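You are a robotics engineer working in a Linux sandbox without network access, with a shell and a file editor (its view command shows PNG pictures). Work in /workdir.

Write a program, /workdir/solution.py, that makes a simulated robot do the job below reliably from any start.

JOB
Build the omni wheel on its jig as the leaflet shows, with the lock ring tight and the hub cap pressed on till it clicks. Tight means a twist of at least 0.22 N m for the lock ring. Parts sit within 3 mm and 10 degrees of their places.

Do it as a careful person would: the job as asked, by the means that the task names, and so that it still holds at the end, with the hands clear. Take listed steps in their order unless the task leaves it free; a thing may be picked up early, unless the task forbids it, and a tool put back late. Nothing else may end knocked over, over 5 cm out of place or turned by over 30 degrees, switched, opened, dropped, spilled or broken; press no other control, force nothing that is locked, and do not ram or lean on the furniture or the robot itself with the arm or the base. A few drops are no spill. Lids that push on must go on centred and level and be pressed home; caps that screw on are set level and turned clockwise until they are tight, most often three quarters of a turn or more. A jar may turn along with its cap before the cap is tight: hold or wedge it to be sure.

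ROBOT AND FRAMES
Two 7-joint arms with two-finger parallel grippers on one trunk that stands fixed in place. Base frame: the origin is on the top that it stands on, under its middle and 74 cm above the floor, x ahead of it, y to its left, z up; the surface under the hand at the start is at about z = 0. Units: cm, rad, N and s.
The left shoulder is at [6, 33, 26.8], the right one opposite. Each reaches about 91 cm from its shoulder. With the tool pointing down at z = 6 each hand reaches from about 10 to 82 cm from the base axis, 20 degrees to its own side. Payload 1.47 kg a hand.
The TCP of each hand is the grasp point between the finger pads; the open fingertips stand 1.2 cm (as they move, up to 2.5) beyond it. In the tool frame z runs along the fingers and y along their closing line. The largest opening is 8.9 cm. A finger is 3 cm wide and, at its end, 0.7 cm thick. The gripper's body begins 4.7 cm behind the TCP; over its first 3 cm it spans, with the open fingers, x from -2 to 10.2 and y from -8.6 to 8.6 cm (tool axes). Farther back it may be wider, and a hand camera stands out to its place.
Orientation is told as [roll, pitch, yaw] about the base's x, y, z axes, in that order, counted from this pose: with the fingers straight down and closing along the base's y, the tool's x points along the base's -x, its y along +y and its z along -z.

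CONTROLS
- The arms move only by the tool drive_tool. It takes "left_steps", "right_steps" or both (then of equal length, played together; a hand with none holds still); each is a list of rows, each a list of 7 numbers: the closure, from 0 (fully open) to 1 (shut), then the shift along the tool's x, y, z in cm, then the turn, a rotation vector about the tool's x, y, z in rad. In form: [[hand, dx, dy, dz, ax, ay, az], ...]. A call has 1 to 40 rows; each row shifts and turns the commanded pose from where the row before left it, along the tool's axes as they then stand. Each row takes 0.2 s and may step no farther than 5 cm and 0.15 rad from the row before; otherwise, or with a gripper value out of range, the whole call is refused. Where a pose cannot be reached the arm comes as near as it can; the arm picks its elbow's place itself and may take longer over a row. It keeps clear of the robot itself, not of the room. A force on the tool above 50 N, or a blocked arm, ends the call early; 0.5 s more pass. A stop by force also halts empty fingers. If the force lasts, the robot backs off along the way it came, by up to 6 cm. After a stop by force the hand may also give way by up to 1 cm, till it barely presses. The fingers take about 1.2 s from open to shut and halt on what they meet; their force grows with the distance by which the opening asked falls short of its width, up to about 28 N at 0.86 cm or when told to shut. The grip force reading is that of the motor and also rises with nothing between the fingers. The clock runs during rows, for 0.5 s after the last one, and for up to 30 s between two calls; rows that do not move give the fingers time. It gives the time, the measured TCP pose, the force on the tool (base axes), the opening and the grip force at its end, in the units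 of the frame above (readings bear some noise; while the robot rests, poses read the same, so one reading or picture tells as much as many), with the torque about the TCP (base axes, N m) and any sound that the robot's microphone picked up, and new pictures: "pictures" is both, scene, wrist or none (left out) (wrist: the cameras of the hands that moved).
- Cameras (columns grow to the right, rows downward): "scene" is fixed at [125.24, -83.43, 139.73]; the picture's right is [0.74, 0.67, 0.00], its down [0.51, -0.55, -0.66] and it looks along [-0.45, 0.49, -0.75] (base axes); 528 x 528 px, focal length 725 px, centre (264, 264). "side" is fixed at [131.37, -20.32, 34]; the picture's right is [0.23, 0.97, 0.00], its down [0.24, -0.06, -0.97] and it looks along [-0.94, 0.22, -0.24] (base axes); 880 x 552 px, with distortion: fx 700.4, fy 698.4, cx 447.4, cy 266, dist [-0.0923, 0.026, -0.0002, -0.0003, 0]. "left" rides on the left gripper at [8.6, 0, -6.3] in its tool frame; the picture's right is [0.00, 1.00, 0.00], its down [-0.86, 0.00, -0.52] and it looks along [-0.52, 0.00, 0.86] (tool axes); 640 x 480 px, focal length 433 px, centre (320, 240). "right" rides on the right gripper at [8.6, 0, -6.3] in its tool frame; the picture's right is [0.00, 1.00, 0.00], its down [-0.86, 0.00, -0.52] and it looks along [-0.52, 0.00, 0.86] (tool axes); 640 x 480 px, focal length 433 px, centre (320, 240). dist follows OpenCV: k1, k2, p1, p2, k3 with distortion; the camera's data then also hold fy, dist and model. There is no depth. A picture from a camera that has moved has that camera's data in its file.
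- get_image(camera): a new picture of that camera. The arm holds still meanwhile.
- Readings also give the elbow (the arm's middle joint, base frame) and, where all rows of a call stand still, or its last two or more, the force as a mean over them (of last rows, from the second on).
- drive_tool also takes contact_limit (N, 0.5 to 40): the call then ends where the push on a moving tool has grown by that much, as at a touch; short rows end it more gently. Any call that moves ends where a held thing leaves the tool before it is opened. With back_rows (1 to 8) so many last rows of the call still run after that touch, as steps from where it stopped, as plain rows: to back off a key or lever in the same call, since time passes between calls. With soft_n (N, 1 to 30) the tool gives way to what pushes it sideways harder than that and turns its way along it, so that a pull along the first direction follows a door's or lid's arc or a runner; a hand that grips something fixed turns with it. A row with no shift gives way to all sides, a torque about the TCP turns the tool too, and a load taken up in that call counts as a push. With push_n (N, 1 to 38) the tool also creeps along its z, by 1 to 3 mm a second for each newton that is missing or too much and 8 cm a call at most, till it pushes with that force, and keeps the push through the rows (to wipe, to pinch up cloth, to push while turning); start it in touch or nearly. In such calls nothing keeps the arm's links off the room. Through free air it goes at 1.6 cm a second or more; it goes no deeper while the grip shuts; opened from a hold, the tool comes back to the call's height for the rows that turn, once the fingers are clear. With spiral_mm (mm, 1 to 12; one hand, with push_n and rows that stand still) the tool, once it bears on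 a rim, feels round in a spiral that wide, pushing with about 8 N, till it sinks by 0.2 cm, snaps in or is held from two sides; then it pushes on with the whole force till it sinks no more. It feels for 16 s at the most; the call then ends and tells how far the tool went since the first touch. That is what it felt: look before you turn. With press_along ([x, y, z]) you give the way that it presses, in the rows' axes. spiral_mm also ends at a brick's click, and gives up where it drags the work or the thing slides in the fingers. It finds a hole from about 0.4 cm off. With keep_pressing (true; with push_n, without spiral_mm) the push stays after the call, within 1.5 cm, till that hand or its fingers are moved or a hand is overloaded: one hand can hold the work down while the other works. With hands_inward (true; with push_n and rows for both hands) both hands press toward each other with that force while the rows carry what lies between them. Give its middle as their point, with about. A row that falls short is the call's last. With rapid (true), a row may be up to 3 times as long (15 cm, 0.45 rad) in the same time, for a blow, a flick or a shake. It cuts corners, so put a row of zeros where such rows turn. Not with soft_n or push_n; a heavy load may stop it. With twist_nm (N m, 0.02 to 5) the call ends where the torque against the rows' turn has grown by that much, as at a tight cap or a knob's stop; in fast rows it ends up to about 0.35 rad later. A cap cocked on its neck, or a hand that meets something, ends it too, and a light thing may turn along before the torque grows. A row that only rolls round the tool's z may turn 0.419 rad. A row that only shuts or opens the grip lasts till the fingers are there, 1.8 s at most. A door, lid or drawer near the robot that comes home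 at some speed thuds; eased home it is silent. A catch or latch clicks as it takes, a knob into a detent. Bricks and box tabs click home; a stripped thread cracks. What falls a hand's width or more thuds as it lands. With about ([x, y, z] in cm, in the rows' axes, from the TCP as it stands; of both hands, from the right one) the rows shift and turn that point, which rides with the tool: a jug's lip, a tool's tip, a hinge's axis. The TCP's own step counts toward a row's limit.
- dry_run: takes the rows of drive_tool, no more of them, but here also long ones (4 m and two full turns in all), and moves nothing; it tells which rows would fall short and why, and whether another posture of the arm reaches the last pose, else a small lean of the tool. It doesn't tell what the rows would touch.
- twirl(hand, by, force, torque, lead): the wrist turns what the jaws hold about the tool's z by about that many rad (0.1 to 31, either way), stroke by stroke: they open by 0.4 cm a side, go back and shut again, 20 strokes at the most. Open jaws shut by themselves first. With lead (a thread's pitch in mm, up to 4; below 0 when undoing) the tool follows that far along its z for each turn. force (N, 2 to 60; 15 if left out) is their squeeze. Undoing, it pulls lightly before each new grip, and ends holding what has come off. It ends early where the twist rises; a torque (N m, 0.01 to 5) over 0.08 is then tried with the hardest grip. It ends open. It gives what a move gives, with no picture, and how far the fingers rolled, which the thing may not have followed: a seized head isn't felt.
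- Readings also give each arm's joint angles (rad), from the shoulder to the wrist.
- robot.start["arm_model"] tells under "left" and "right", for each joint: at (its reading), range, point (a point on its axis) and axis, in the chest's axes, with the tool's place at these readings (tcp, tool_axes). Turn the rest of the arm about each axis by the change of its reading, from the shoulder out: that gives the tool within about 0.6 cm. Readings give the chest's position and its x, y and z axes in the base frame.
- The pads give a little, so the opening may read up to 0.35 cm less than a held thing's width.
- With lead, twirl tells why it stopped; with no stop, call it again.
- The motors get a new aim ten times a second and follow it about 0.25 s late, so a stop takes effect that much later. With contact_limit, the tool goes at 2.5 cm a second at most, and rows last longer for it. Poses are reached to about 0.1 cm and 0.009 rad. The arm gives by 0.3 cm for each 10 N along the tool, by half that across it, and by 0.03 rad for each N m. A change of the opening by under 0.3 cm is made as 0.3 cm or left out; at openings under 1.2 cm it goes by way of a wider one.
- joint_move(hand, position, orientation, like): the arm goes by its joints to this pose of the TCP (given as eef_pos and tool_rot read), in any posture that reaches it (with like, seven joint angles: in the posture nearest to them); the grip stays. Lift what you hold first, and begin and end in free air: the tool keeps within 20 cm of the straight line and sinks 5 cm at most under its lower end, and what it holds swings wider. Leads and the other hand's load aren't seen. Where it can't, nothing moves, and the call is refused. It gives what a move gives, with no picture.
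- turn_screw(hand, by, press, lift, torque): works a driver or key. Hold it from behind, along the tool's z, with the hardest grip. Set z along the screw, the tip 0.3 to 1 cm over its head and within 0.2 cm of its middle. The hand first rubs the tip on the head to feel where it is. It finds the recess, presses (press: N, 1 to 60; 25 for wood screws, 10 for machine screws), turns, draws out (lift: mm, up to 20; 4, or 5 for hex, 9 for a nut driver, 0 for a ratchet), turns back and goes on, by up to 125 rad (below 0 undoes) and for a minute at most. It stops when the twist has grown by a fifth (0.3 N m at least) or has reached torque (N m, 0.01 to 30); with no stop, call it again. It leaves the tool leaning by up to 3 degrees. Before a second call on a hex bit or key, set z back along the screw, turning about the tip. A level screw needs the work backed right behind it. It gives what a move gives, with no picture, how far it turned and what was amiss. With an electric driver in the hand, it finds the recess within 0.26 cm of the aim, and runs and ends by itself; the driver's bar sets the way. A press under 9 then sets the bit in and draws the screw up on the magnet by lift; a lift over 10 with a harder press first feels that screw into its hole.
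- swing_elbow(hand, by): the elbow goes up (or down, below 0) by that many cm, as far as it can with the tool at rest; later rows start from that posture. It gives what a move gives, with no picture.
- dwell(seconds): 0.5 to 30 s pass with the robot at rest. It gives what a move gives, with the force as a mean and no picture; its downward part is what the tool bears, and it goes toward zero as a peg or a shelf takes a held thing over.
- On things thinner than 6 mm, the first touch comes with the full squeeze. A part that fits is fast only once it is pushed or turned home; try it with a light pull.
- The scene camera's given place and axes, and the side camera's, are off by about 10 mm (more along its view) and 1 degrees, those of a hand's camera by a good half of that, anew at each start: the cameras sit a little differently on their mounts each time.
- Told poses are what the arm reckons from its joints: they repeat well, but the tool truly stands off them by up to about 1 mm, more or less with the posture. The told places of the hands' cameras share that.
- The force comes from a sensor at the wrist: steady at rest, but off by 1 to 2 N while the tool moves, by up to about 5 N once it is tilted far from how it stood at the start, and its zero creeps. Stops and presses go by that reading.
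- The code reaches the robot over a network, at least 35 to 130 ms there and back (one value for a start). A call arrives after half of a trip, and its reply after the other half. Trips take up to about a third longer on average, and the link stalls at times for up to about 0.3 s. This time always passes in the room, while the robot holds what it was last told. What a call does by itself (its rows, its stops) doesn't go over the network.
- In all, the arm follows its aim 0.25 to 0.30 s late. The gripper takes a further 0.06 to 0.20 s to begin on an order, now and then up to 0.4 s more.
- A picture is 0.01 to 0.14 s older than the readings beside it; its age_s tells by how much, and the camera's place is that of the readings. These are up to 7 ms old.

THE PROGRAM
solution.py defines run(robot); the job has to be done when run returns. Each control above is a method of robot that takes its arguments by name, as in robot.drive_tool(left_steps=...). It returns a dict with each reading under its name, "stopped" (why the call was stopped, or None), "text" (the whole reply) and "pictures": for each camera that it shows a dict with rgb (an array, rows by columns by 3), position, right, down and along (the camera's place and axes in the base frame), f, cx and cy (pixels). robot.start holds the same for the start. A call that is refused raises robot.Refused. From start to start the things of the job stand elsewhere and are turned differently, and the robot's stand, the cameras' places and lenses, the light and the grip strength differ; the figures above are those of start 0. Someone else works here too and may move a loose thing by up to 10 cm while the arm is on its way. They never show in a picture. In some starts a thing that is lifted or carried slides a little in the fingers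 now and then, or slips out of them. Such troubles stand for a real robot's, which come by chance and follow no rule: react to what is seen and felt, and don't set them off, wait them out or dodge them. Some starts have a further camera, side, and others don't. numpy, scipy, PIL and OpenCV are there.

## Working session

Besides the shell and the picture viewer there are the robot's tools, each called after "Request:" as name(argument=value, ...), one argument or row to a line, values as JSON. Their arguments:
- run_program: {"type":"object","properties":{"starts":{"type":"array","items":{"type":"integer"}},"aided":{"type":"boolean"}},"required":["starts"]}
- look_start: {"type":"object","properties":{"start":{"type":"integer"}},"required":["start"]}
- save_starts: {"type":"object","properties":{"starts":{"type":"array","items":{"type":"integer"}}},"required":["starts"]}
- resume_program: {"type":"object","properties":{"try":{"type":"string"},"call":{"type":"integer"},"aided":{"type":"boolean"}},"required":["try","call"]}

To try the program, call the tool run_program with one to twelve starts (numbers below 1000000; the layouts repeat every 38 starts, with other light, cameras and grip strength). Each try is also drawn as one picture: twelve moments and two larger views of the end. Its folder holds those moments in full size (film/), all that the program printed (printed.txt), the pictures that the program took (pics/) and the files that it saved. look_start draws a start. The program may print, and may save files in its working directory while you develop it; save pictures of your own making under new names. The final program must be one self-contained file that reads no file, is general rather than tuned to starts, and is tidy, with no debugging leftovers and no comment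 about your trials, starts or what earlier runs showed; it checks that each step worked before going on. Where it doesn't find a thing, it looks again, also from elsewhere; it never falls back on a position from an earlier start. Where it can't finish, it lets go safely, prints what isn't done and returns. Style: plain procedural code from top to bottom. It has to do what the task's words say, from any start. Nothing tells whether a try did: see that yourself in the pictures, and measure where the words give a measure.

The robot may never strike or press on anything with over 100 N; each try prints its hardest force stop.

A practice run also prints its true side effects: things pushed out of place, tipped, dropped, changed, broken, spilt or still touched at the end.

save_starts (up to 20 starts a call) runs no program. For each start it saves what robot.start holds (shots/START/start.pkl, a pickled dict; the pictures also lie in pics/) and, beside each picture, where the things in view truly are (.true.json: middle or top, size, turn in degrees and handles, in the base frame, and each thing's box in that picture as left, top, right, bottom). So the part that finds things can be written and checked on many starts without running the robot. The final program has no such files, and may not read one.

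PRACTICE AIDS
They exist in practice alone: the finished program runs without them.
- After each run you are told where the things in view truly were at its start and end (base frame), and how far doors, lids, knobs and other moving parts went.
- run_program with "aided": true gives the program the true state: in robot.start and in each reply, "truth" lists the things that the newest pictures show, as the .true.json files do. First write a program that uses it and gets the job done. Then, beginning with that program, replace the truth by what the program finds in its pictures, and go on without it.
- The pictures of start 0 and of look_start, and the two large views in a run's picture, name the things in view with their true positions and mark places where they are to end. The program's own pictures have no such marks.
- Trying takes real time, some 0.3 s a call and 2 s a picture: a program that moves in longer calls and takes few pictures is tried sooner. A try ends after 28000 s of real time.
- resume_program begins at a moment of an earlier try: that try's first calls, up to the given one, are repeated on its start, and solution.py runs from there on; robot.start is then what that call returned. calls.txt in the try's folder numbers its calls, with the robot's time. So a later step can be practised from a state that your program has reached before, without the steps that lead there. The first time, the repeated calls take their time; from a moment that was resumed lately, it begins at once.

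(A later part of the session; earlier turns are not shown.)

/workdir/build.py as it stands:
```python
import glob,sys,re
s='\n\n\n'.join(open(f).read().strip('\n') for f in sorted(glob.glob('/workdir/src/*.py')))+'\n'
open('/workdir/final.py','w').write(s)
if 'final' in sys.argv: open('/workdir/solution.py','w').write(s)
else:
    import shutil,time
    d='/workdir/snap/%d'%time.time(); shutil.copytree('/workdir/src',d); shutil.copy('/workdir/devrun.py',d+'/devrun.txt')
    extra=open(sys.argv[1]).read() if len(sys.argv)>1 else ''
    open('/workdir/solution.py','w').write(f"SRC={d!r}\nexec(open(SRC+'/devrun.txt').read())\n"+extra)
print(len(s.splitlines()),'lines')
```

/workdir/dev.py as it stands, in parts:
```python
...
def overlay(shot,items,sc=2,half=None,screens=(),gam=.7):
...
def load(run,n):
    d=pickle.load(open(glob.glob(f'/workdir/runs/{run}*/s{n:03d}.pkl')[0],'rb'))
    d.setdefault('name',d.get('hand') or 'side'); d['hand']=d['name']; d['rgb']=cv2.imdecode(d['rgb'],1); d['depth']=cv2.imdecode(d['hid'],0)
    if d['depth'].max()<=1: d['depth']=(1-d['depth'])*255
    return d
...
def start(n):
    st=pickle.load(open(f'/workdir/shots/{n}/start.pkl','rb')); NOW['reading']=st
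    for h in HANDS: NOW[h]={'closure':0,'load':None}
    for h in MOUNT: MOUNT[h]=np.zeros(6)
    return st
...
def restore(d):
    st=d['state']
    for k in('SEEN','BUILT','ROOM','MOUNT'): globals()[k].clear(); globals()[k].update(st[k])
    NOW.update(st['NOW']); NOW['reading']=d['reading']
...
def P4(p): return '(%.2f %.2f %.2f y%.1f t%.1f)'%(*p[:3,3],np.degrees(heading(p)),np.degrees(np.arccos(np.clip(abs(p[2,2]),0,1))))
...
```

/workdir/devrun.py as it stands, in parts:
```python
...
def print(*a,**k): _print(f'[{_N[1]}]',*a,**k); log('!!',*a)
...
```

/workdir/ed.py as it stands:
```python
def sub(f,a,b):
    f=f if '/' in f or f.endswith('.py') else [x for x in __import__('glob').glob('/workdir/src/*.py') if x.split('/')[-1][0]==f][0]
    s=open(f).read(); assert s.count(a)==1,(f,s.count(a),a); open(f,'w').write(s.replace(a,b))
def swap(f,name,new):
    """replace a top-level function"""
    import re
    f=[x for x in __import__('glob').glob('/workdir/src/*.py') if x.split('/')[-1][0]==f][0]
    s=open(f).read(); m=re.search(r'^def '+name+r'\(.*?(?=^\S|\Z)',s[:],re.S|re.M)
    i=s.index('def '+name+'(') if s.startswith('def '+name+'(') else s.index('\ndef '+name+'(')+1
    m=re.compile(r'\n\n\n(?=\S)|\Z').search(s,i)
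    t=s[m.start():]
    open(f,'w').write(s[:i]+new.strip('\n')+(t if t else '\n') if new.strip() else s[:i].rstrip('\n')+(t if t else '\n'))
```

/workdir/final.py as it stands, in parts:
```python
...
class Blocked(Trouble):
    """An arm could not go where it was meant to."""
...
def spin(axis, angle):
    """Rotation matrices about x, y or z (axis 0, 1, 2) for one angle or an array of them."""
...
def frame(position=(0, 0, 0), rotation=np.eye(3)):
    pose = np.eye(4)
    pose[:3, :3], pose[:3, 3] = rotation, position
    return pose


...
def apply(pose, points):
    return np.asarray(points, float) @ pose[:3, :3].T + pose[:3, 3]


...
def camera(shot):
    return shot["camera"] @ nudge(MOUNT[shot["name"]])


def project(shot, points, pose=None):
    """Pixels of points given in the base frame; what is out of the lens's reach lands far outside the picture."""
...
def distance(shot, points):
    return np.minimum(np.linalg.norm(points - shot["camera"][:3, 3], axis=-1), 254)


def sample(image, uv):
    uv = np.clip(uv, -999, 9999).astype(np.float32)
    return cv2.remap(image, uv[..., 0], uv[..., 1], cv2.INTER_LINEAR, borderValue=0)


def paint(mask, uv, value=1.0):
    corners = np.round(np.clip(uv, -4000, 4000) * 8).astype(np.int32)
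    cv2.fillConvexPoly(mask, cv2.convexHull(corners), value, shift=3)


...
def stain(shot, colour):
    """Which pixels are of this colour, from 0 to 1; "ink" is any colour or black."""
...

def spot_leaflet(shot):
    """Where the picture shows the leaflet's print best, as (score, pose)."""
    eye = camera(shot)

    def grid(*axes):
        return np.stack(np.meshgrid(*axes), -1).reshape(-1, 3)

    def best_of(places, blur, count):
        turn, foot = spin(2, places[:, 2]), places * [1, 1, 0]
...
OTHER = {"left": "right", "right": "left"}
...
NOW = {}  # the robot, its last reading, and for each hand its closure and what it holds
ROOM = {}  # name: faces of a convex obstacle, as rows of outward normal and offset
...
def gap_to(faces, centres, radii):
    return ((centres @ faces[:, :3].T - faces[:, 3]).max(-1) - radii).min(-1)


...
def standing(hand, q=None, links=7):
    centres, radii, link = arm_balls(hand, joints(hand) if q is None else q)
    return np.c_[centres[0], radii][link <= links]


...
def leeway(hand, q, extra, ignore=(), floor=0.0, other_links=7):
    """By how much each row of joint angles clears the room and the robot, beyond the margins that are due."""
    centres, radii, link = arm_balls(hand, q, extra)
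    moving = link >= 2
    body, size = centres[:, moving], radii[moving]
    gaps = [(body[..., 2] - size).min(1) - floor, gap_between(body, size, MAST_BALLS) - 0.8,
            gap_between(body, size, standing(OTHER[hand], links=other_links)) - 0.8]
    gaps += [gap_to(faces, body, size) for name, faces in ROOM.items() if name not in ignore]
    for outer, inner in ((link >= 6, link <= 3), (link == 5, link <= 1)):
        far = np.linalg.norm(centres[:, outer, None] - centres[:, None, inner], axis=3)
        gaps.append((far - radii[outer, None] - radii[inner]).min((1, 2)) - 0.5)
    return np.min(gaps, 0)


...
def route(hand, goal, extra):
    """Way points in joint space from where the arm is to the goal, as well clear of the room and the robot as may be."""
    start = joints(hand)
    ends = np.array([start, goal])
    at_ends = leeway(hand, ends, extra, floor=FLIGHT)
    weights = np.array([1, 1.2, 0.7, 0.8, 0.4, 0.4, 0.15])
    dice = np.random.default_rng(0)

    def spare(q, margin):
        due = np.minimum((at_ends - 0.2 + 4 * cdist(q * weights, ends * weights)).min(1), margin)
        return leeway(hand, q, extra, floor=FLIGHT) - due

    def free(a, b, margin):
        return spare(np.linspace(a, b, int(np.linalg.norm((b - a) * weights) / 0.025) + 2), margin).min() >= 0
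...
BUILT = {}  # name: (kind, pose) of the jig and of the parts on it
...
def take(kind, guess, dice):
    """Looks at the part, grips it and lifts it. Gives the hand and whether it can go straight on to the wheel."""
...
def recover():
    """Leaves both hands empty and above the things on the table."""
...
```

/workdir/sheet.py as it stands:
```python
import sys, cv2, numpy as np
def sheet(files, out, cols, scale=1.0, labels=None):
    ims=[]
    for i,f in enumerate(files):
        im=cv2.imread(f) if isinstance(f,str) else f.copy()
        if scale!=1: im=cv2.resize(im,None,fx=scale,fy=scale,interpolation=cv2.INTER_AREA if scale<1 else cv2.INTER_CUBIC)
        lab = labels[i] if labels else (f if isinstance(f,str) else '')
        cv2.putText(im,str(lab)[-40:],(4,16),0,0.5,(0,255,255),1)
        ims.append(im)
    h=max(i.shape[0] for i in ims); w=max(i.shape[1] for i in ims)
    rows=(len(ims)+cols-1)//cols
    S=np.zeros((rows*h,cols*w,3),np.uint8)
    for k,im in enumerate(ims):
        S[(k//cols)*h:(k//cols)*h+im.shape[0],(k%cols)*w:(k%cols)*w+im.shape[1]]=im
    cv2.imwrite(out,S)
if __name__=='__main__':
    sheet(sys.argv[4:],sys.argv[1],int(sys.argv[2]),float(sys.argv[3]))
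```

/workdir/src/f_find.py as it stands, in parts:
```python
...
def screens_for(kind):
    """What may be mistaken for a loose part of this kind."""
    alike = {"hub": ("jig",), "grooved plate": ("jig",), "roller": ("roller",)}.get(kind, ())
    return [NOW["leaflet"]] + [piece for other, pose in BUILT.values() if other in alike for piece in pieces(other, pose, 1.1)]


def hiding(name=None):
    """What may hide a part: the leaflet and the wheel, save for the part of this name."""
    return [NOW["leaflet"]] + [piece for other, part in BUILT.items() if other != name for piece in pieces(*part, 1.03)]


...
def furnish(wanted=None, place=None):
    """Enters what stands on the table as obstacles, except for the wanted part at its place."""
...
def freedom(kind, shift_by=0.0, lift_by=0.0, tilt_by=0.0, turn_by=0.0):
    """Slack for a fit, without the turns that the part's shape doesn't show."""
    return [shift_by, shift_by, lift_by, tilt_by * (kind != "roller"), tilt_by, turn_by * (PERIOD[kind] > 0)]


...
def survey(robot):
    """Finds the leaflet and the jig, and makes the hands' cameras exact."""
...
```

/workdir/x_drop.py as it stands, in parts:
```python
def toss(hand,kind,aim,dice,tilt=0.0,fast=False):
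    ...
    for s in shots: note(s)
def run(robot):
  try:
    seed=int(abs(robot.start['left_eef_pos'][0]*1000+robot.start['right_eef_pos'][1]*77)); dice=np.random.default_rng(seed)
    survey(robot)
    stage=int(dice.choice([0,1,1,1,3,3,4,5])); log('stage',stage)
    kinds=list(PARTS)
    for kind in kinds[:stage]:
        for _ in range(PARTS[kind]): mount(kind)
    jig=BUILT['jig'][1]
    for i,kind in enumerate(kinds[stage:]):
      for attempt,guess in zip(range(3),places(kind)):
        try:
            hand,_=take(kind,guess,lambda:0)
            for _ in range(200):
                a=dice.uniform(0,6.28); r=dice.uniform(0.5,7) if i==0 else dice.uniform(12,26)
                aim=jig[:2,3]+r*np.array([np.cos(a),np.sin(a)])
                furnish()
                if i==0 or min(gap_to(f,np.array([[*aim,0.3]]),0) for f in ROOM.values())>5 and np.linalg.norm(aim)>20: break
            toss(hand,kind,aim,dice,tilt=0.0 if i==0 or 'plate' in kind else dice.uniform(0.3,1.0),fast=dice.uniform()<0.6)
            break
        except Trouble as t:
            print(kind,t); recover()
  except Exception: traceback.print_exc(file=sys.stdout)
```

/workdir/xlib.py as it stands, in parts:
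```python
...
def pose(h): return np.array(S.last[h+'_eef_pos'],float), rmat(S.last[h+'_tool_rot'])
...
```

```bash
cd /workdir && cat > /tmp/e4.py <<'E'
from ed import *
sub('c','''def spot_leaflet(shot):''','''def hunt(shots, kind, point, alike, covers):
    """Poses in any attitude, the best first, at which the part lies on its colour in all these pictures.

    What is alike may be taken for the part, and what covers may hide it; neither speaks against a pose.
    """
    dice = np.random.default_rng(0)
    inner = [piece + 0.15 * (piece.mean(0) - piece) / np.linalg.norm(piece.mean(0) - piece, axis=1)[:, None] for piece in SHAPES[kind]]
    inner = dice.permutation(np.vstack(inner))[:120]
    votes = []
    for shot in shots:
        marks, clear = stain(shot, COLOUR[kind]), (shot["depth"] > distance(shot, np.array(point)) + 5).astype(np.float32)
        for screen in alike:
            paint(clear, project(shot, screen), 0)
        against = (1 - marks) * clear
        for screen in covers:
            paint(against, project(shot, screen), 0)
        votes.append(marks * clear - against)

    def merit(points, blur):
        return sum(sample(cv2.GaussianBlur(vote, (0, 0), blur), project(shot, points)) for shot, vote in zip(shots, votes)).mean(1)

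    cloud = dice.uniform((-16, -16, 0), (16, 16, 10), (30000, 1, 3)) + np.multiply(point, (1, 1, 0))
    cloud = cloud[np.argsort(-merit(cloud, 3))[:400 if "plate" in kind else 80], 0]
    axes = dice.normal(0, 1, (30000, 3)) * [1, 1, 0]
    turns = Rotation.from_rotvec(axes * 0.3).as_matrix() if "plate" in kind else Rotation.random(30000, 0).as_matrix()
    turns = turns @ spin(2, dice.uniform(0, SIXTH, 30000))
    places = dice.choice(cloud, 30000) - np.einsum("nij,nj->ni", turns, dice.choice(inner, 30000))
    for scatter in 0.8 ** np.arange(12):
        points = inner[:int(40 / scatter)] @ np.swapaxes(turns, 1, 2) + places[:, None]
        score = merit(points, 1 + 6 * scatter) + np.minimum(points[..., 2].min(1) + scatter, 0)
        best = np.argsort(-score)[:int(30 + 400 * scatter)]
        found = [(score[i] / len(shots), frame(places[i], turns[i])) for i in best]
        some, noise = np.resize(best, 4000), dice.normal(0, scatter, (4000, 6)) * (np.arange(4000) >= len(best))[:, None]
        places = places[some] + 0.4 * noise[:, :3]
        turns = Rotation.from_rotvec(0.6 * noise[:, 3:] / np.linalg.norm(inner, axis=1).max()).as_matrix() @ turns[some]
    return found


def spot_leaflet(shot):''')
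E
PYTHONPATH=. python3 /tmp/e4.py; grep -h DROP runs/021*/log.txt | cut -c1-250; for s in 37 0 3; do grep -h "fit judge grooved" runs/021_start$s/log.txt | cut -c1-150; done
cat > /tmp/v4.py <<'E'
exec(open('/workdir/dev.py').read())
import time,re
cases=[('019_start15','grooved plate',[24,25,26]),('020_start21','grooved plate',[23,24,25]),('020_start22','cover plate',[89,90,91])]
for f in sorted(glob.glob('runs/021*/log.txt')):
    for l in open(f):
        m=re.search(r'DROP (.*) aim .*? (\[\d+, \d+(, \d+)?\])',l) or re.search(r'fit judge (grooved plate) (\[.*?\]).*tilt',l)
        if m: cases.append((f.split('/')[1]+'/',m[1],eval(m[2])))
ims=[]
for run,kind,ns in cases:
    S=[load(run.rstrip('/') if 0 else run[:-1] if run.endswith('/') else run,n) for n in ns]; restore(S[-1])
    pt=apply(camera(S[0]),(0,0,25)); pt=BUILT['jig'][1][:3,3]+[0,0,2]
    t=time.time(); F=hunt(S,kind,pt,screens_for(kind),hiding()); t=time.time()-t
    p,sh=fit(S,kind,F[0][1],freedom(kind,.5,.5,.1,.1),hiding(),(8,5,3,2.5))
    T=[x for x in S[-1]['reading']['truth'] if x['name']==kind]
    mid=apply(p,(0,0,np.vstack(SHAPES[kind])[:,2].max()/2))
    print(run,kind,'%.1fs'%t,'%.2f'%F[0][0],P4(F[0][1]),'->',P4(p),'%.2f'%sh,T and ((mid-T[0]['centre']).round(1),T[0]['tilt']))
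    ims.append(overlay(S[0],[(kind,p)],1,130))
sheet(ims,'/tmp/a.png',6)
E
sed -i 's|glob.glob(f./workdir/runs/{run}\*/s{n:03d}.pkl.)\[0\]|f"/workdir/runs/{run}/s{n:03d}.pkl"|' dev.py; grep -n "def load" -A1 dev.py | cut -c1-150; python3 /tmp/v4.py
```

```text
[114 t=189 r=306] DROP grooved plate aim [ 28.9 -17.6] [24, 25, 26] [{'name': 'grooved plate', 'centre': [30.8, -12.0, 1.3], 'size': [12.0, 12.6, 0.9], 'yaw': 5.0, 'tilt': 8, 'foot_top_z': [-0.3, 3.0]}]
[124 t=200 r=317] DROP grooved plate aim [30.8, -12.0] [27, 28, 29] [{'name': 'grooved plate', 'centre': [30.8, -12.0, 1.3], 'size': [12.0, 12.6, 0.9], 'yaw': 5.0, 'tilt': 8, 'foot_top_z': [-0.3, 3.0]}]
[368 t=566 r=692] DROP cover plate aim [ 39.7 -20.5] [78, 79, 80] [{'name': 'cover plate', 'centre': [40.6, -27.1, 1.3], 'size': [12.0, 12.6, 1.4], 'yaw': -7.0, 'tilt': 6, 'foot_top_z': [-0.1, 2.7]}]
[378 t=578 r=702] DROP cover plate aim [40.6, -27.1] [81, 82, 83] [{'name': 'cover plate', 'centre': [40.6, -27.1, 1.3], 'size': [12.0, 12.6, 1.4], 'yaw': -7.0, 'tilt': 6, 'foot_top_z': [-0.1, 2.7]}]
[462 t=852 r=1226] DROP hub cap aim [38.  17.3] [100, 101, 102] [{'name': 'hub cap', 'centre': [39.0, 17.8, 6.0], 'size': [2.8, 2.8, 1.5], 'yaw': 29.0, 'tilt': 12, 'foot_top_z': [4.9, 7.2]}]
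[101 t=189 r=296] DROP grooved plate aim [55.6 -3.1] [22, 23, 24] [{'name': 'grooved plate', 'centre': [60.2, -2.6, 1.2], 'size': [12.0, 12.6, 0.9], 'yaw': -68.0, 'tilt': 7, 'foot_top_z': [-0.2, 2.7]}]
[380 t=550 r=648] DROP cover plate aim [ 22.2 -14. ] [82, 83, 84] [{'name': 'cover plate', 'centre': [22.3, -13.7, 6.3], 'size': [12.0, 12.6, 1.4], 'yaw': 41.0, 'tilt': 9, 'foot_top_z': [4.2, 8.3]}]
[100 t=171 r=255]   fit judge grooved plate [22, 23, 24] (36.54 -19.89 3.82 y91.9 t4.1) 0.05   err -8.26 -3.49 3.82 yaw 2 tilt 6 
[94 t=150 r=244]   fit judge grooved plate [22, 23, 24] (49.81 6.43 4.04 y-0.2 t1.0) 0.04   err 13.01 6.13 4.24 yaw -27 tilt 7 
[119 t=208 r=299]   fit judge grooved plate [26, 27, 28] (49.78 -6.58 3.78 y0.7 t7.3) 0.07   err -0.92 1.42 5.08 yaw -16 tilt 69 
22:def load(run,n):
23-    d=pickle.load(open(f"/workdir/runs/{run}/s{n:03d}.pkl",'rb'))
019_start15 grooved plate 1.3s 0.25 (31.50 -25.01 5.16 y32.3 t18.4) -> (31.51 -25.03 5.22 y32.2 t18.0) 0.58 (array([ 0. , -0. , -0.1]), 18)
020_start21 grooved plate 1.2s 0.56 (33.01 -15.16 1.73 y20.5 t17.5) -> (33.01 -15.15 1.76 y20.1 t17.3) 0.76 (array([ 0. ,  0. , -0.1]), 17)
020_start22 cover plate 1.4s 0.67 (36.07 -6.21 2.79 y31.5 t27.6) -> (36.08 -6.23 2.81 y32.5 t26.5) 0.84 (array([ 0.1,  0.1, -0.1]), 27)
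021_start0/ grooved plate 1.2s 0.51 (36.67 0.31 0.15 y27.2 t2.5) -> (36.68 0.26 0.62 y27.3 t6.8) 0.67 (array([-0.1, -0.1, -0.1]), 7)
021_start2/ grooved plate 1.3s 0.59 (30.72 -12.08 0.71 y5.2 t7.9) -> (30.71 -12.11 0.76 y5.1 t8.1) 0.61 (array([-0. , -0.1, -0.1]), 8)
021_start2/ grooved plate 1.3s 0.57 (30.73 -12.10 0.73 y5.5 t7.9) -> (30.70 -12.11 0.78 y5.1 t8.2) 0.60 (array([-0.1, -0.1, -0.1]), 8)
021_start3/ grooved plate 1.3s 0.37 (50.53 -7.66 6.54 y16.3 t68.4) -> (50.52 -7.63 6.56 y16.5 t69.0) 0.66 (array([ 0. ,  0. , -0.1]), 69)
021_start34/ cover plate 1.2s 0.92 (40.67 -27.03 0.52 y53.1 t5.9) -> (40.69 -27.04 0.59 y53.0 t5.8) 0.94 (array([ 0.1, -0. , -0. ]), 6)
021_start34/ cover plate 1.3s 0.95 (40.64 -27.03 0.54 y52.9 t5.9) -> (40.65 -27.06 0.57 y53.0 t5.8) 0.92 (array([ 0., -0., -0.]), 6)
021_start36/ hub cap 1.2s 0.98 (39.33 17.38 5.52 y9.5 t60.4) -> (39.44 17.50 5.41 y6.2 t49.0) 0.64 (array([-0.1, -0. , -0.1]), 12)
021_start37/ grooved plate 1.2s 0.67 (44.71 -16.53 0.20 y32.0 t3.3) -> (44.86 -16.44 0.45 y30.5 t5.4) 0.56 (array([ 0.1, -0. , -0.2]), 6)
021_start5/ grooved plate 1.2s 0.66 (60.25 -2.58 0.63 y52.6 t7.0) -> (60.25 -2.54 0.70 y52.1 t7.2) 0.68 (array([ 0.1,  0.1, -0.1]), 7)
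021_start6/ cover plate 1.2s 0.93 (22.18 -13.56 5.53 y40.9 t9.7) -> (22.16 -13.55 5.54 y40.8 t9.0) 0.85 (array([-0. ,  0.1, -0.1]), 9)
```

```bash
cd /workdir && cat > /tmp/v1.py <<'E'
exec(open('/workdir/dev.py').read())
ims=[]
for run,ns in (('021_start3',(26,27,28)),('021_start36',(100,101,102))):
  for n in ns:
    d=load(run,n); im=((d['rgb'][:,:,::-1]/255.)**.7*270).clip(0,255).astype(np.uint8)
    ims.append(im[60:400,130:510] if n<50 else cv2.resize(im[130:300,225:415],None,fx=2,fy=2,interpolation=cv2.INTER_CUBIC))
sheet(ims,'/tmp/a.png',3,1)
E
python3 /tmp/v1.py
```

```text
(no output)
```

View /tmp/a.png

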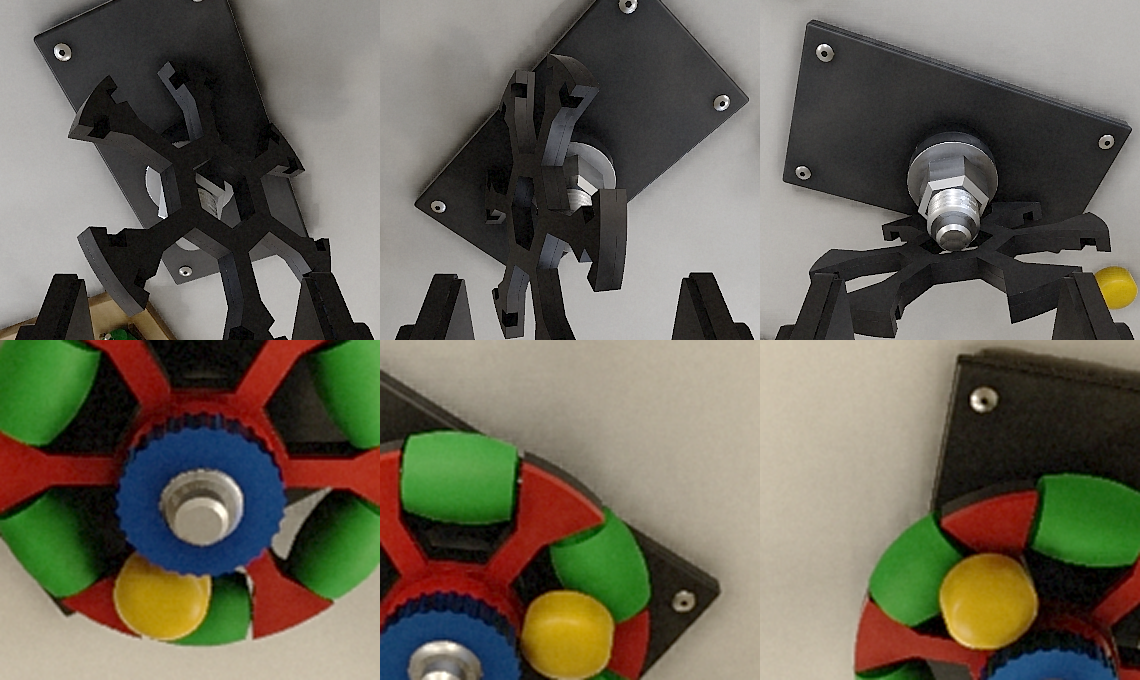

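```bash
cd /workdir && python3 - <<'E'
s=open('x_drop.py').read()
s=s[:s.index('def run(robot):')]+'''
def way_to_seat(*a): return (0.0,None,None)
def run(robot):
  try:
    seed=int(abs(robot.start['left_eef_pos'][0]*1000+robot.start['right_eef_pos'][1]*77)); dice=np.random.default_rng(seed)
    survey(robot)
    jig=BUILT['jig'][1]
    for i,kind in enumerate(['hub','lock ring','hub cap']):
      for attempt,guess in zip(range(6),places(kind)):
        try:
            hand,_=take(kind,guess,lambda:0)
            near=dice.uniform()<0.4
            for _ in range(200):
                a=dice.uniform(0,6.28); r=dice.uniform(1,7) if near else dice.uniform(12,26)
                aim=jig[:2,3]+r*np.array([np.cos(a),np.sin(a)])
                furnish()
                if near or min(gap_to(f,np.array([[*aim,0.3]]),0) for f in ROOM.values())>5 and np.linalg.norm(aim)>20: break
            toss(hand,kind,aim,dice,tilt=0.0 if near else dice.uniform(0.9,1.4),fast=dice.uniform()<0.7)
            break
        except Trouble as t:
            print(kind,t); NOW[NOW['busy']]['setbacks']+=5; recover()
  except Exception: traceback.print_exc(file=sys.stdout)
'''
open('x_drop.py','w').write(s)
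from ed import *
sub('d','standing(OTHER[hand], links=other_links)) - 0.8]','standing(OTHER[hand], links=other_links)) - 2.6]')
sub('d','''    weights = np.array([1, 1.2''','''    if at_ends[1] < -0.7:
        raise Blocked(f"there is no room for the {hand} arm")
    weights = np.array([1, 1.2''')
E
python3 build.py x_drop.py
```

```text
1476 lines
```

Request:
run_program(
  starts=[7,8,11,13,14,16,24,30],
  aided=true,
)

```text
start 7: the program ran to its end; ended at 295 s after 167 calls; force stops 0; side effects: none; picture: runs/022_start7/film.png
truly, at the start (base frame, cm): wheel hub middle [28.2, -14.7, 2.8], turned 44.0 degrees; grooved plate middle [36.8, 10.7, 0.5], turned -68.0 degrees; cover plate middle [55.3, 27.6, 0.7], turned -130.0 degrees; roller middle [29.8, -29.2, 2.4], turned 159.0 degrees; roller middle [26.8, -36.6, 2.4], turned -21.0 degrees; roller middle [34.4, -31.0, 2.4], turned 159.0 degrees; roller middle [31.4, -38.5, 2.4], turned -21.0 degrees; roller middle [39.1, -32.9, 2.4], turned 159.0 degrees; roller middle [36.2, -40.3, 2.4], turned 159.0 degrees; lock ring middle [50.0, -24.4, 0.6], turned 150.0 degrees; hub cap middle [38.0, -18.5, 0.8], turned 60.0 degrees; wheel leaflet middle [68.8, -5.7, 13.3], turned -85.0 degrees; roller board middle [32.9, -34.8, 0.7], turned -111.0 degrees
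truly, at the end (base frame, cm): wheel hub middle [12.6, -6.9, 1.6], turned -146.0 degrees; grooved plate middle [36.8, 10.7, 0.5], turned -68.0 degrees; cover plate middle [55.3, 27.6, 0.7], turned -130.0 degrees; roller middle [29.8, -29.2, 2.4], turned 159.0 degrees; roller middle [26.8, -36.6, 2.4], turned -21.0 degrees; roller middle [34.4, -31.0, 2.4], turned 159.0 degrees; roller middle [31.4, -38.5, 2.4], turned -21.0 degrees; roller middle [39.1, -32.9, 2.4], turned 159.0 degrees; roller middle [36.2, -40.3, 2.4], turned 159.0 degrees; lock ring middle [22.8, -10.2, 0.6], turned -107.0 degrees; hub cap middle [36.3, -19.6, 0.8], turned 36.0 degrees; roller board middle [32.9, -34.8, 0.7], turned -111.0 degrees; wheel leaflet middle [68.8, -5.7, 13.3], turned -85.0 degrees
[53] hub it slipped out of the fingers
[61] hub it is not where it seemed to be
[67] hub it is not where it seemed to be
[76] hub it is not where it seemed to be
[80] hub it is not where it seemed to be
[80] hub no hand reaches it

start 8: the program ran to its end; ended at 370 s after 221 calls; force stops 0; side effects: none; picture: runs/022_start8/film.png
truly, at the start (base frame, cm): wheel hub middle [73.9, 3.5, 2.8], turned 101.0 degrees; grooved plate middle [53.8, 15.7, 0.5], turned 68.0 degrees; cover plate middle [86.2, -6.5, 0.7], turned -156.0 degrees; roller middle [28.9, -5.5, 2.4], turned 128.0 degrees; roller middle [22.5, -10.4, 2.4], turned -52.0 degrees; roller middle [32.0, -9.4, 2.4], turned 128.0 degrees; roller middle [25.6, -14.3, 2.4], turned -52.0 degrees; roller middle [35.0, -13.4, 2.4], turned 128.0 degrees; roller middle [28.8, -18.3, 2.4], turned 128.0 degrees; lock ring middle [27.5, 15.6, 0.6], turned -124.0 degrees; hub cap middle [71.7, -6.3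, 0.8], turned -167.0 degrees; wheel leaflet middle [55.6, -35.8, 13.3], turned -180.0 degrees; roller board middle [28.8, -11.9, 0.7], turned -142.0 degrees
truly, at the end (base frame, cm): wheel hub middle [63.7, 18.8, 2.8], turned -38.0 degrees; grooved plate middle [53.8, 15.7, 0.5], turned 68.0 degrees; cover plate middle [86.2, -6.5, 0.7], turned -156.0 degrees; roller middle [28.9, -5.5, 2.4], turned 128.0 degrees; roller middle [22.5, -10.4, 2.4], turned -52.0 degrees; roller middle [32.0, -9.4, 2.4], turned 128.0 degrees; roller middle [25.6, -14.3, 2.4], turned -52.0 degrees; roller middle [35.0, -13.4, 2.4], turned 128.0 degrees; roller middle [28.8, -18.3, 2.4], turned 128.0 degrees; lock ring middle [60.0, 0.0, 1.1], turned 127.0 degrees; hub cap middle [59.9, 6.0, 0.8], turned 161.0 degrees; roller board middle [28.8, -11.9, 0.7], turned -142.0 degrees
[49] hub joint_move was refused: it found no way there; nothing moved
[110] lock ring it slipped out of the fingers
[127] lock ring joint_move was refused: it found no way there; nothing moved

start 11: the program ran to its end; ended at 579 s after 331 calls; force stops 0; side effects: omni cap on the floor; picture: runs/022_start11/film.png
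truly, at the start (base frame, cm): wheel hub middle [20.1, -33.0, 2.8], turned -158.0 degrees; grooved plate middle [29.0, 8.1, 0.5], turned 78.0 degrees; cover plate middle [20.8, -14.3, 0.7], turned -64.0 degrees; roller middle [21.7, -45.7, 2.4], turned 180.0 degrees; roller middle [21.6, -53.7, 2.4], turned 0.0 degrees; roller middle [26.7, -45.8, 2.4], turned 180.0 degrees; roller middle [26.6, -53.8, 2.4], turned 0.0 degrees; roller middle [31.7, -45.8, 2.4], turned 180.0 degrees; roller middle [31.7, -53.8, 2.4], turned 180.0 degrees; lock ring middle [28.2, -35.3, 0.6], turned -127.0 degrees; hub cap middle [42.8, -47.0, 0.8], turned 72.0 degrees; wheel leaflet middle [64.6, -31.7, 13.3], turned -86.0 degrees; roller board middle [26.7, -49.8, 0.7], turned -90.0 degrees
truly, at the end (base frame, cm): wheel hub middle [20.1, -33.0, 2.8], turned -158.0 degrees; grooved plate middle [29.0, 8.1, 0.5], turned 78.0 degrees; cover plate middle [20.8, -14.3, 0.7], turned -64.0 degrees; roller middle [21.7, -45.7, 2.4], turned 180.0 degrees; roller middle [21.6, -53.7, 2.4], turned 0.0 degrees; roller middle [26.7, -45.8, 2.4], turned 180.0 degrees; roller middle [26.6, -53.8, 2.4], turned 0.0 degrees; roller middle [31.7, -45.8, 2.4], turned 180.0 degrees; roller middle [31.7, -53.8, 2.4], turned 180.0 degrees; lock ring middle [35.9, -20.8, 1.6], turned 112.0 degrees; roller board middle [26.7, -49.8, 0.7], turned -90.0 degrees; wheel leaflet middle [64.6, -31.7, 13.3], turned -86.0 degrees
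[49] hub there is no room for the left arm
[49] hub no hand reaches it
[49] hub no hand reaches it
[58] hub it is not where it seemed to be
[58] hub no hand reaches it
[58] hub no hand reaches it
[81] lock ring the grip is not right
[102] lock ring there is no room for the left arm
[131] lock ring the left hand fell short
[133] lock ring no hand reaches it
[142] lock ring no hand reaches it
[147] lock ring no hand reaches it
[181] hub cap no hand gets a look at it
[209] hub cap it is not where it seemed to be
[229] hub cap it is not where it seemed to be
[278] hub cap it is not where it seemed to be

start 13: the program ran to its end; ended at 345 s after 177 calls; force stops 0; side effects: none; picture: runs/022_start13/film.png
truly, at the start (base frame, cm): wheel hub middle [28.6, 14.6, 2.8], turned -74.0 degrees; grooved plate middle [0.5, 17.2, 0.5], turned 30.0 degrees; cover plate middle [27.9, 32.4, 0.7], turned -48.0 degrees; roller middle [50.9, -29.3, 2.4], turned -104.0 degrees; roller middle [58.6, -31.4, 2.4], turned 76.0 degrees; roller middle [52.2, -24.4, 2.4], turned -104.0 degrees; roller middle [59.9, -26.5, 2.4], turned 76.0 degrees; roller middle [53.4, -19.6, 2.4], turned -104.0 degrees; roller middle [61.2, -21.6, 2.4], turned -104.0 degrees; lock ring middle [28.1, -34.5, 0.6], turned 7.0 degrees; hub cap middle [43.9, 1.9, 0.8], turned -40.0 degrees; wheel leaflet middle [57.1, 10.9, 13.3], turned -43.0 degrees; roller board middle [56.0, -25.5, 0.7], turned -14.0 degrees
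truly, at the end (base frame, cm): wheel hub middle [4.5, -12.9, 1.6], turned 75.0 degrees; grooved plate middle [0.5, 17.2, 0.5], turned 30.0 degrees; cover plate middle [27.9, 32.4, 0.7], turned -48.0 degrees; roller middle [50.9, -29.3, 2.4], turned -104.0 degrees; roller middle [58.6, -31.4, 2.4], turned 76.0 degrees; roller middle [52.2, -24.4, 2.4], turned -104.0 degrees; roller middle [59.9, -26.5, 2.4], turned 76.0 degrees; roller middle [53.4, -19.6, 2.4], turned -104.0 degrees; roller middle [61.2, -21.6, 2.4], turned -104.0 degrees; lock ring middle [34.8, 3.2, 1.3], turned 92.0 degrees; hub cap middle [37.7, -11.9, 1.4], turned 41.0 degrees; roller board middle [56.0, -25.5, 0.7], turned -14.0 degrees; wheel leaflet middle [57.1, 10.9, 13.3], turned -43.0 degrees
[92] lock ring no free way for the left arm

start 14: the program ran to its end; ended at 320 s after 165 calls; force stops 0; side effects: none; picture: runs/022_start14/film.png
truly, at the start (base frame, cm): wheel hub middle [6.9, -14.0, 2.8], turned 120.0 degrees; grooved plate middle [16.5, -2.5, 0.5], turned 97.0 degrees; cover plate middle [34.6, -2.2, 0.7], turned 153.0 degrees; roller middle [10.5, -54.1, 2.4], turned -146.0 degrees; roller middle [14.9, -60.8, 2.4], turned 34.0 degrees; roller middle [14.7, -51.3, 2.4], turned -146.0 degrees; roller middle [19.1, -58.0, 2.4], turned 34.0 degrees; roller middle [18.8, -48.5, 2.4], turned -146.0 degrees; roller middle [23.3, -55.1, 2.4], turned -146.0 degrees; lock ring middle [42.9, -20.3, 0.6], turned 80.0 degrees; hub cap middle [42.7, -43.1, 0.8], turned -116.0 degrees; roller board middle [16.9, -54.6, 0.7], turned -56.0 degrees; wheel leaflet middle [61.6, -28.3, 13.3], turned -91.0 degrees
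truly, at the end (base frame, cm): wheel hub middle [23.6, -25.3, 2.8], turned -108.0 degrees; grooved plate middle [16.5, -2.5, 0.5], turned 97.0 degrees; cover plate middle [34.6, -2.2, 0.7], turned 153.0 degrees; roller middle [10.5, -54.1, 2.4], turned -146.0 degrees; roller middle [14.9, -60.8, 2.4], turned 34.0 degrees; roller middle [14.7, -51.3, 2.4], turned -146.0 degrees; roller middle [19.1, -58.0, 2.4], turned 34.0 degrees; roller middle [18.8, -48.5, 2.4], turned -146.0 degrees; roller middle [23.3, -55.1, 2.4], turned -146.0 degrees; lock ring middle [22.5, -35.9, 0.6], turned -28.0 degrees; hub cap middle [36.1, -41.7, 0.8], turned 116.0 degrees; roller board middle [16.9, -54.6, 0.7], turned -56.0 degrees; wheel leaflet middle [61.6, -28.3, 13.3], turned -91.0 degrees
[46] hub joint_move was refused: it found no way there; nothing moved

start 16: the program ran to its end; ended at 235 s after 139 calls; force stops 0; side effects: none; picture: runs/022_start16/film.png
truly, at the start (base frame, cm): wheel hub middle [43.4, 19.0, 2.8], turned 68.0 degrees; grooved plate middle [68.7, 0.5, 0.5], turned -127.0 degrees; cover plate middle [85.3, -11.2, 0.7], turned 88.0 degrees; roller middle [17.9, -3.4, 2.4], turned 123.0 degrees; roller middle [11.1, -7.6, 2.4], turned -57.0 degrees; roller middle [20.6, -7.6, 2.4], turned 123.0 degrees; roller middle [13.8, -11.8, 2.4], turned -57.0 degrees; roller middle [23.3, -11.8, 2.4], turned 123.0 degrees; roller middle [16.6, -16.1, 2.4], turned 123.0 degrees; lock ring middle [60.8, -18.7, 0.6], turned -38.0 degrees; hub cap middle [42.4, -19.5, 0.8], turned -157.0 degrees; wheel leaflet middle [49.5, -35.8, 13.3], turned 178.0 degrees; roller board middle [17.2, -9.7, 0.7], turned -147.0 degrees
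truly, at the end (base frame, cm): wheel hub middle [49.2, 20.0, 1.6], turned -13.0 degrees; grooved plate middle [68.7, 0.5, 0.5], turned -127.0 degrees; cover plate middle [85.3, -11.2, 0.7], turned 88.0 degrees; roller middle [17.9, -3.4, 2.4], turned 123.0 degrees; roller middle [11.1, -7.6, 2.4], turned -57.0 degrees; roller middle [20.6, -7.6, 2.4], turned 123.0 degrees; roller middle [13.8, -11.8, 2.4], turned -57.0 degrees; roller middle [23.3, -11.8, 2.4], turned 123.0 degrees; roller middle [16.6, -16.1, 2.4], turned 123.0 degrees; lock ring middle [42.6, 3.3, 0.6], turned 124.0 degrees; hub cap middle [42.4, -19.5, 0.8], turned -157.0 degrees; wheel leaflet middle [49.5, -35.8, 13.3], turned 178.0 degrees; roller board middle [17.2, -9.7, 0.7], turned -147.0 degrees
[52] hub it slipped out of the fingers
[60] hub it is not where it seemed to be
[64] hub it is not where it seemed to be
[70] hub it is not where it seemed to be
[74] hub it is not where it seemed to be
[96] hub it is not where it seemed to be
Traceback (most recent call last):
  File "solution.py", line 37, in run
    hand,_=take(kind,guess,lambda:0)
           ~~~~^^^^^^^^^^^^^^^^^^^^^
  File "/workdir/snap/1798173468/g_job.py", line 104, in take
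    hand, hold, tilt, postures, direct = plan_grip(kind, pose, dice)
                                         ~~~~~~~~~^^^^^^^^^^^^^^^^^^
  File "<string>", line 45, in g
  File "/workdir/snap/1798173468/g_job.py", line 81, in plan_grip
    ways = [(*posture(hand, [shift(z=z) @ pose @ hold for z in (HOVER, HOVER / 2, 0)], extra, ignore, -0.6), hold)
              ~~~~~~~^^^^^^^^^^^^^^^^^^^^^^^^^^^^^^^^^^^^^^^^^^^^^^^^^^^^^^^^^^^^^^^^^^^^^^^^^^^^^^^^^^^^^^
  File "/workdir/snap/1798173468/d_arms.py", line 180, in posture
    return (total.min(), q[some[total.argmin()]]) if np.isfinite(total.min()) else (np.inf, None)
                           ~~~~^^^^^^^^^^^^^^^^
IndexError: index 0 is out of bounds for axis 0 with size 0

start 24: the program ran to its end; ended at 259 s after 161 calls; force stops 0; side effects: none; picture: runs/022_start24/film.png
truly, at the start (base frame, cm): wheel hub middle [32.6, -18.6, 2.8], turned 68.0 degrees; grooved plate middle [7.1, 14.9, 0.5], turned -63.0 degrees; cover plate middle [27.4, 23.7, 0.7], turned -49.0 degrees; roller middle [49.3, -23.9, 2.4], turned -148.0 degrees; roller middle [53.5, -30.7, 2.4], turned 32.0 degrees; roller middle [53.5, -21.3, 2.4], turned -148.0 degrees; roller middle [57.7, -28.1, 2.4], turned 32.0 degrees; roller middle [57.7, -18.6, 2.4], turned -148.0 degrees; roller middle [62.0, -25.3, 2.4], turned -148.0 degrees; lock ring middle [44.2, -10.5, 0.6], turned 15.0 degrees; hub cap middle [38.1, -26.1, 0.8], turned -83.0 degrees; wheel leaflet middle [58.7, 9.4, 13.3], turned -46.0 degrees; roller board middle [55.6, -24.7, 0.7], turned -58.0 degrees
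truly, at the end (base frame, cm): wheel hub middle [23.0, -16.3, 1.6], turned 86.0 degrees; grooved plate middle [7.1, 14.9, 0.5], turned -63.0 degrees; cover plate middle [27.4, 23.7, 0.7], turned -49.0 degrees; roller middle [49.3, -23.9, 2.4], turned -148.0 degrees; roller middle [53.5, -30.7, 2.4], turned 32.0 degrees; roller middle [53.5, -21.3, 2.4], turned -148.0 degrees; roller middle [57.7, -28.1, 2.4], turned 32.0 degrees; roller middle [57.7, -18.6, 2.4], turned -148.0 degrees; roller middle [62.0, -25.3, 2.4], turned -148.0 degrees; lock ring middle [28.0, -13.1, 0.6], turned 114.0 degrees; hub cap middle [17.3, -24.2, 0.8], turned -68.0 degrees; roller board middle [55.6, -24.7, 0.7], turned -58.0 degrees

start 30: the program ran to its end; ended at 294 s after 171 calls; force stops 0; side effects: none; picture: runs/022_start30/film.png
truly, at the start (base frame, cm): wheel hub middle [28.1, -13.9, 2.8], turned -103.0 degrees; grooved plate middle [22.3, 19.0, 0.5], turned -50.0 degrees; cover plate middle [53.7, 30.1, 0.7], turned -27.0 degrees; roller middle [27.8, -24.2, 2.4], turned 158.0 degrees; roller middle [24.6, -31.6, 2.4], turned -22.0 degrees; roller middle [32.4, -26.1, 2.4], turned 158.0 degrees; roller middle [29.3, -33.5, 2.4], turned -22.0 degrees; roller middle [37.0, -28.0, 2.4], turned 158.0 degrees; roller middle [34.0, -35.4, 2.4], turned 158.0 degrees; lock ring middle [27.5, -2.5, 0.6], turned 146.0 degrees; hub cap middle [53.0, -18.8, 0.8], turned -24.0 degrees; wheel leaflet middle [69.6, -11.3, 13.3], turned -92.0 degrees; roller board middle [30.8, -29.8, 0.7], turned -112.0 degrees
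truly, at the end (base frame, cm): wheel hub middle [54.4, 0.3, 1.6], turned 53.0 degrees; grooved plate middle [22.3, 19.0, 0.5], turned -50.0 degrees; cover plate middle [53.7, 30.1, 0.7], turned -27.0 degrees; roller middle [27.8, -24.2, 2.4], turned 158.0 degrees; roller middle [24.6, -31.6, 2.4], turned -22.0 degrees; roller middle [32.4, -26.1, 2.4], turned 158.0 degrees; roller middle [29.3, -33.5, 2.4], turned -22.0 degrees; roller middle [37.0, -28.0, 2.4], turned 158.0 degrees; roller middle [34.0, -35.4, 2.4], turned 158.0 degrees; lock ring middle [44.2, 5.5, 2.2], turned -79.0 degrees; hub cap middle [58.2, -46.8, 0.8], turned 153.0 degrees; roller board middle [30.8, -29.8, 0.7], turned -112.0 degrees; wheel leaflet middle [69.6, -11.3, 13.3], turned -92.0 degrees
```

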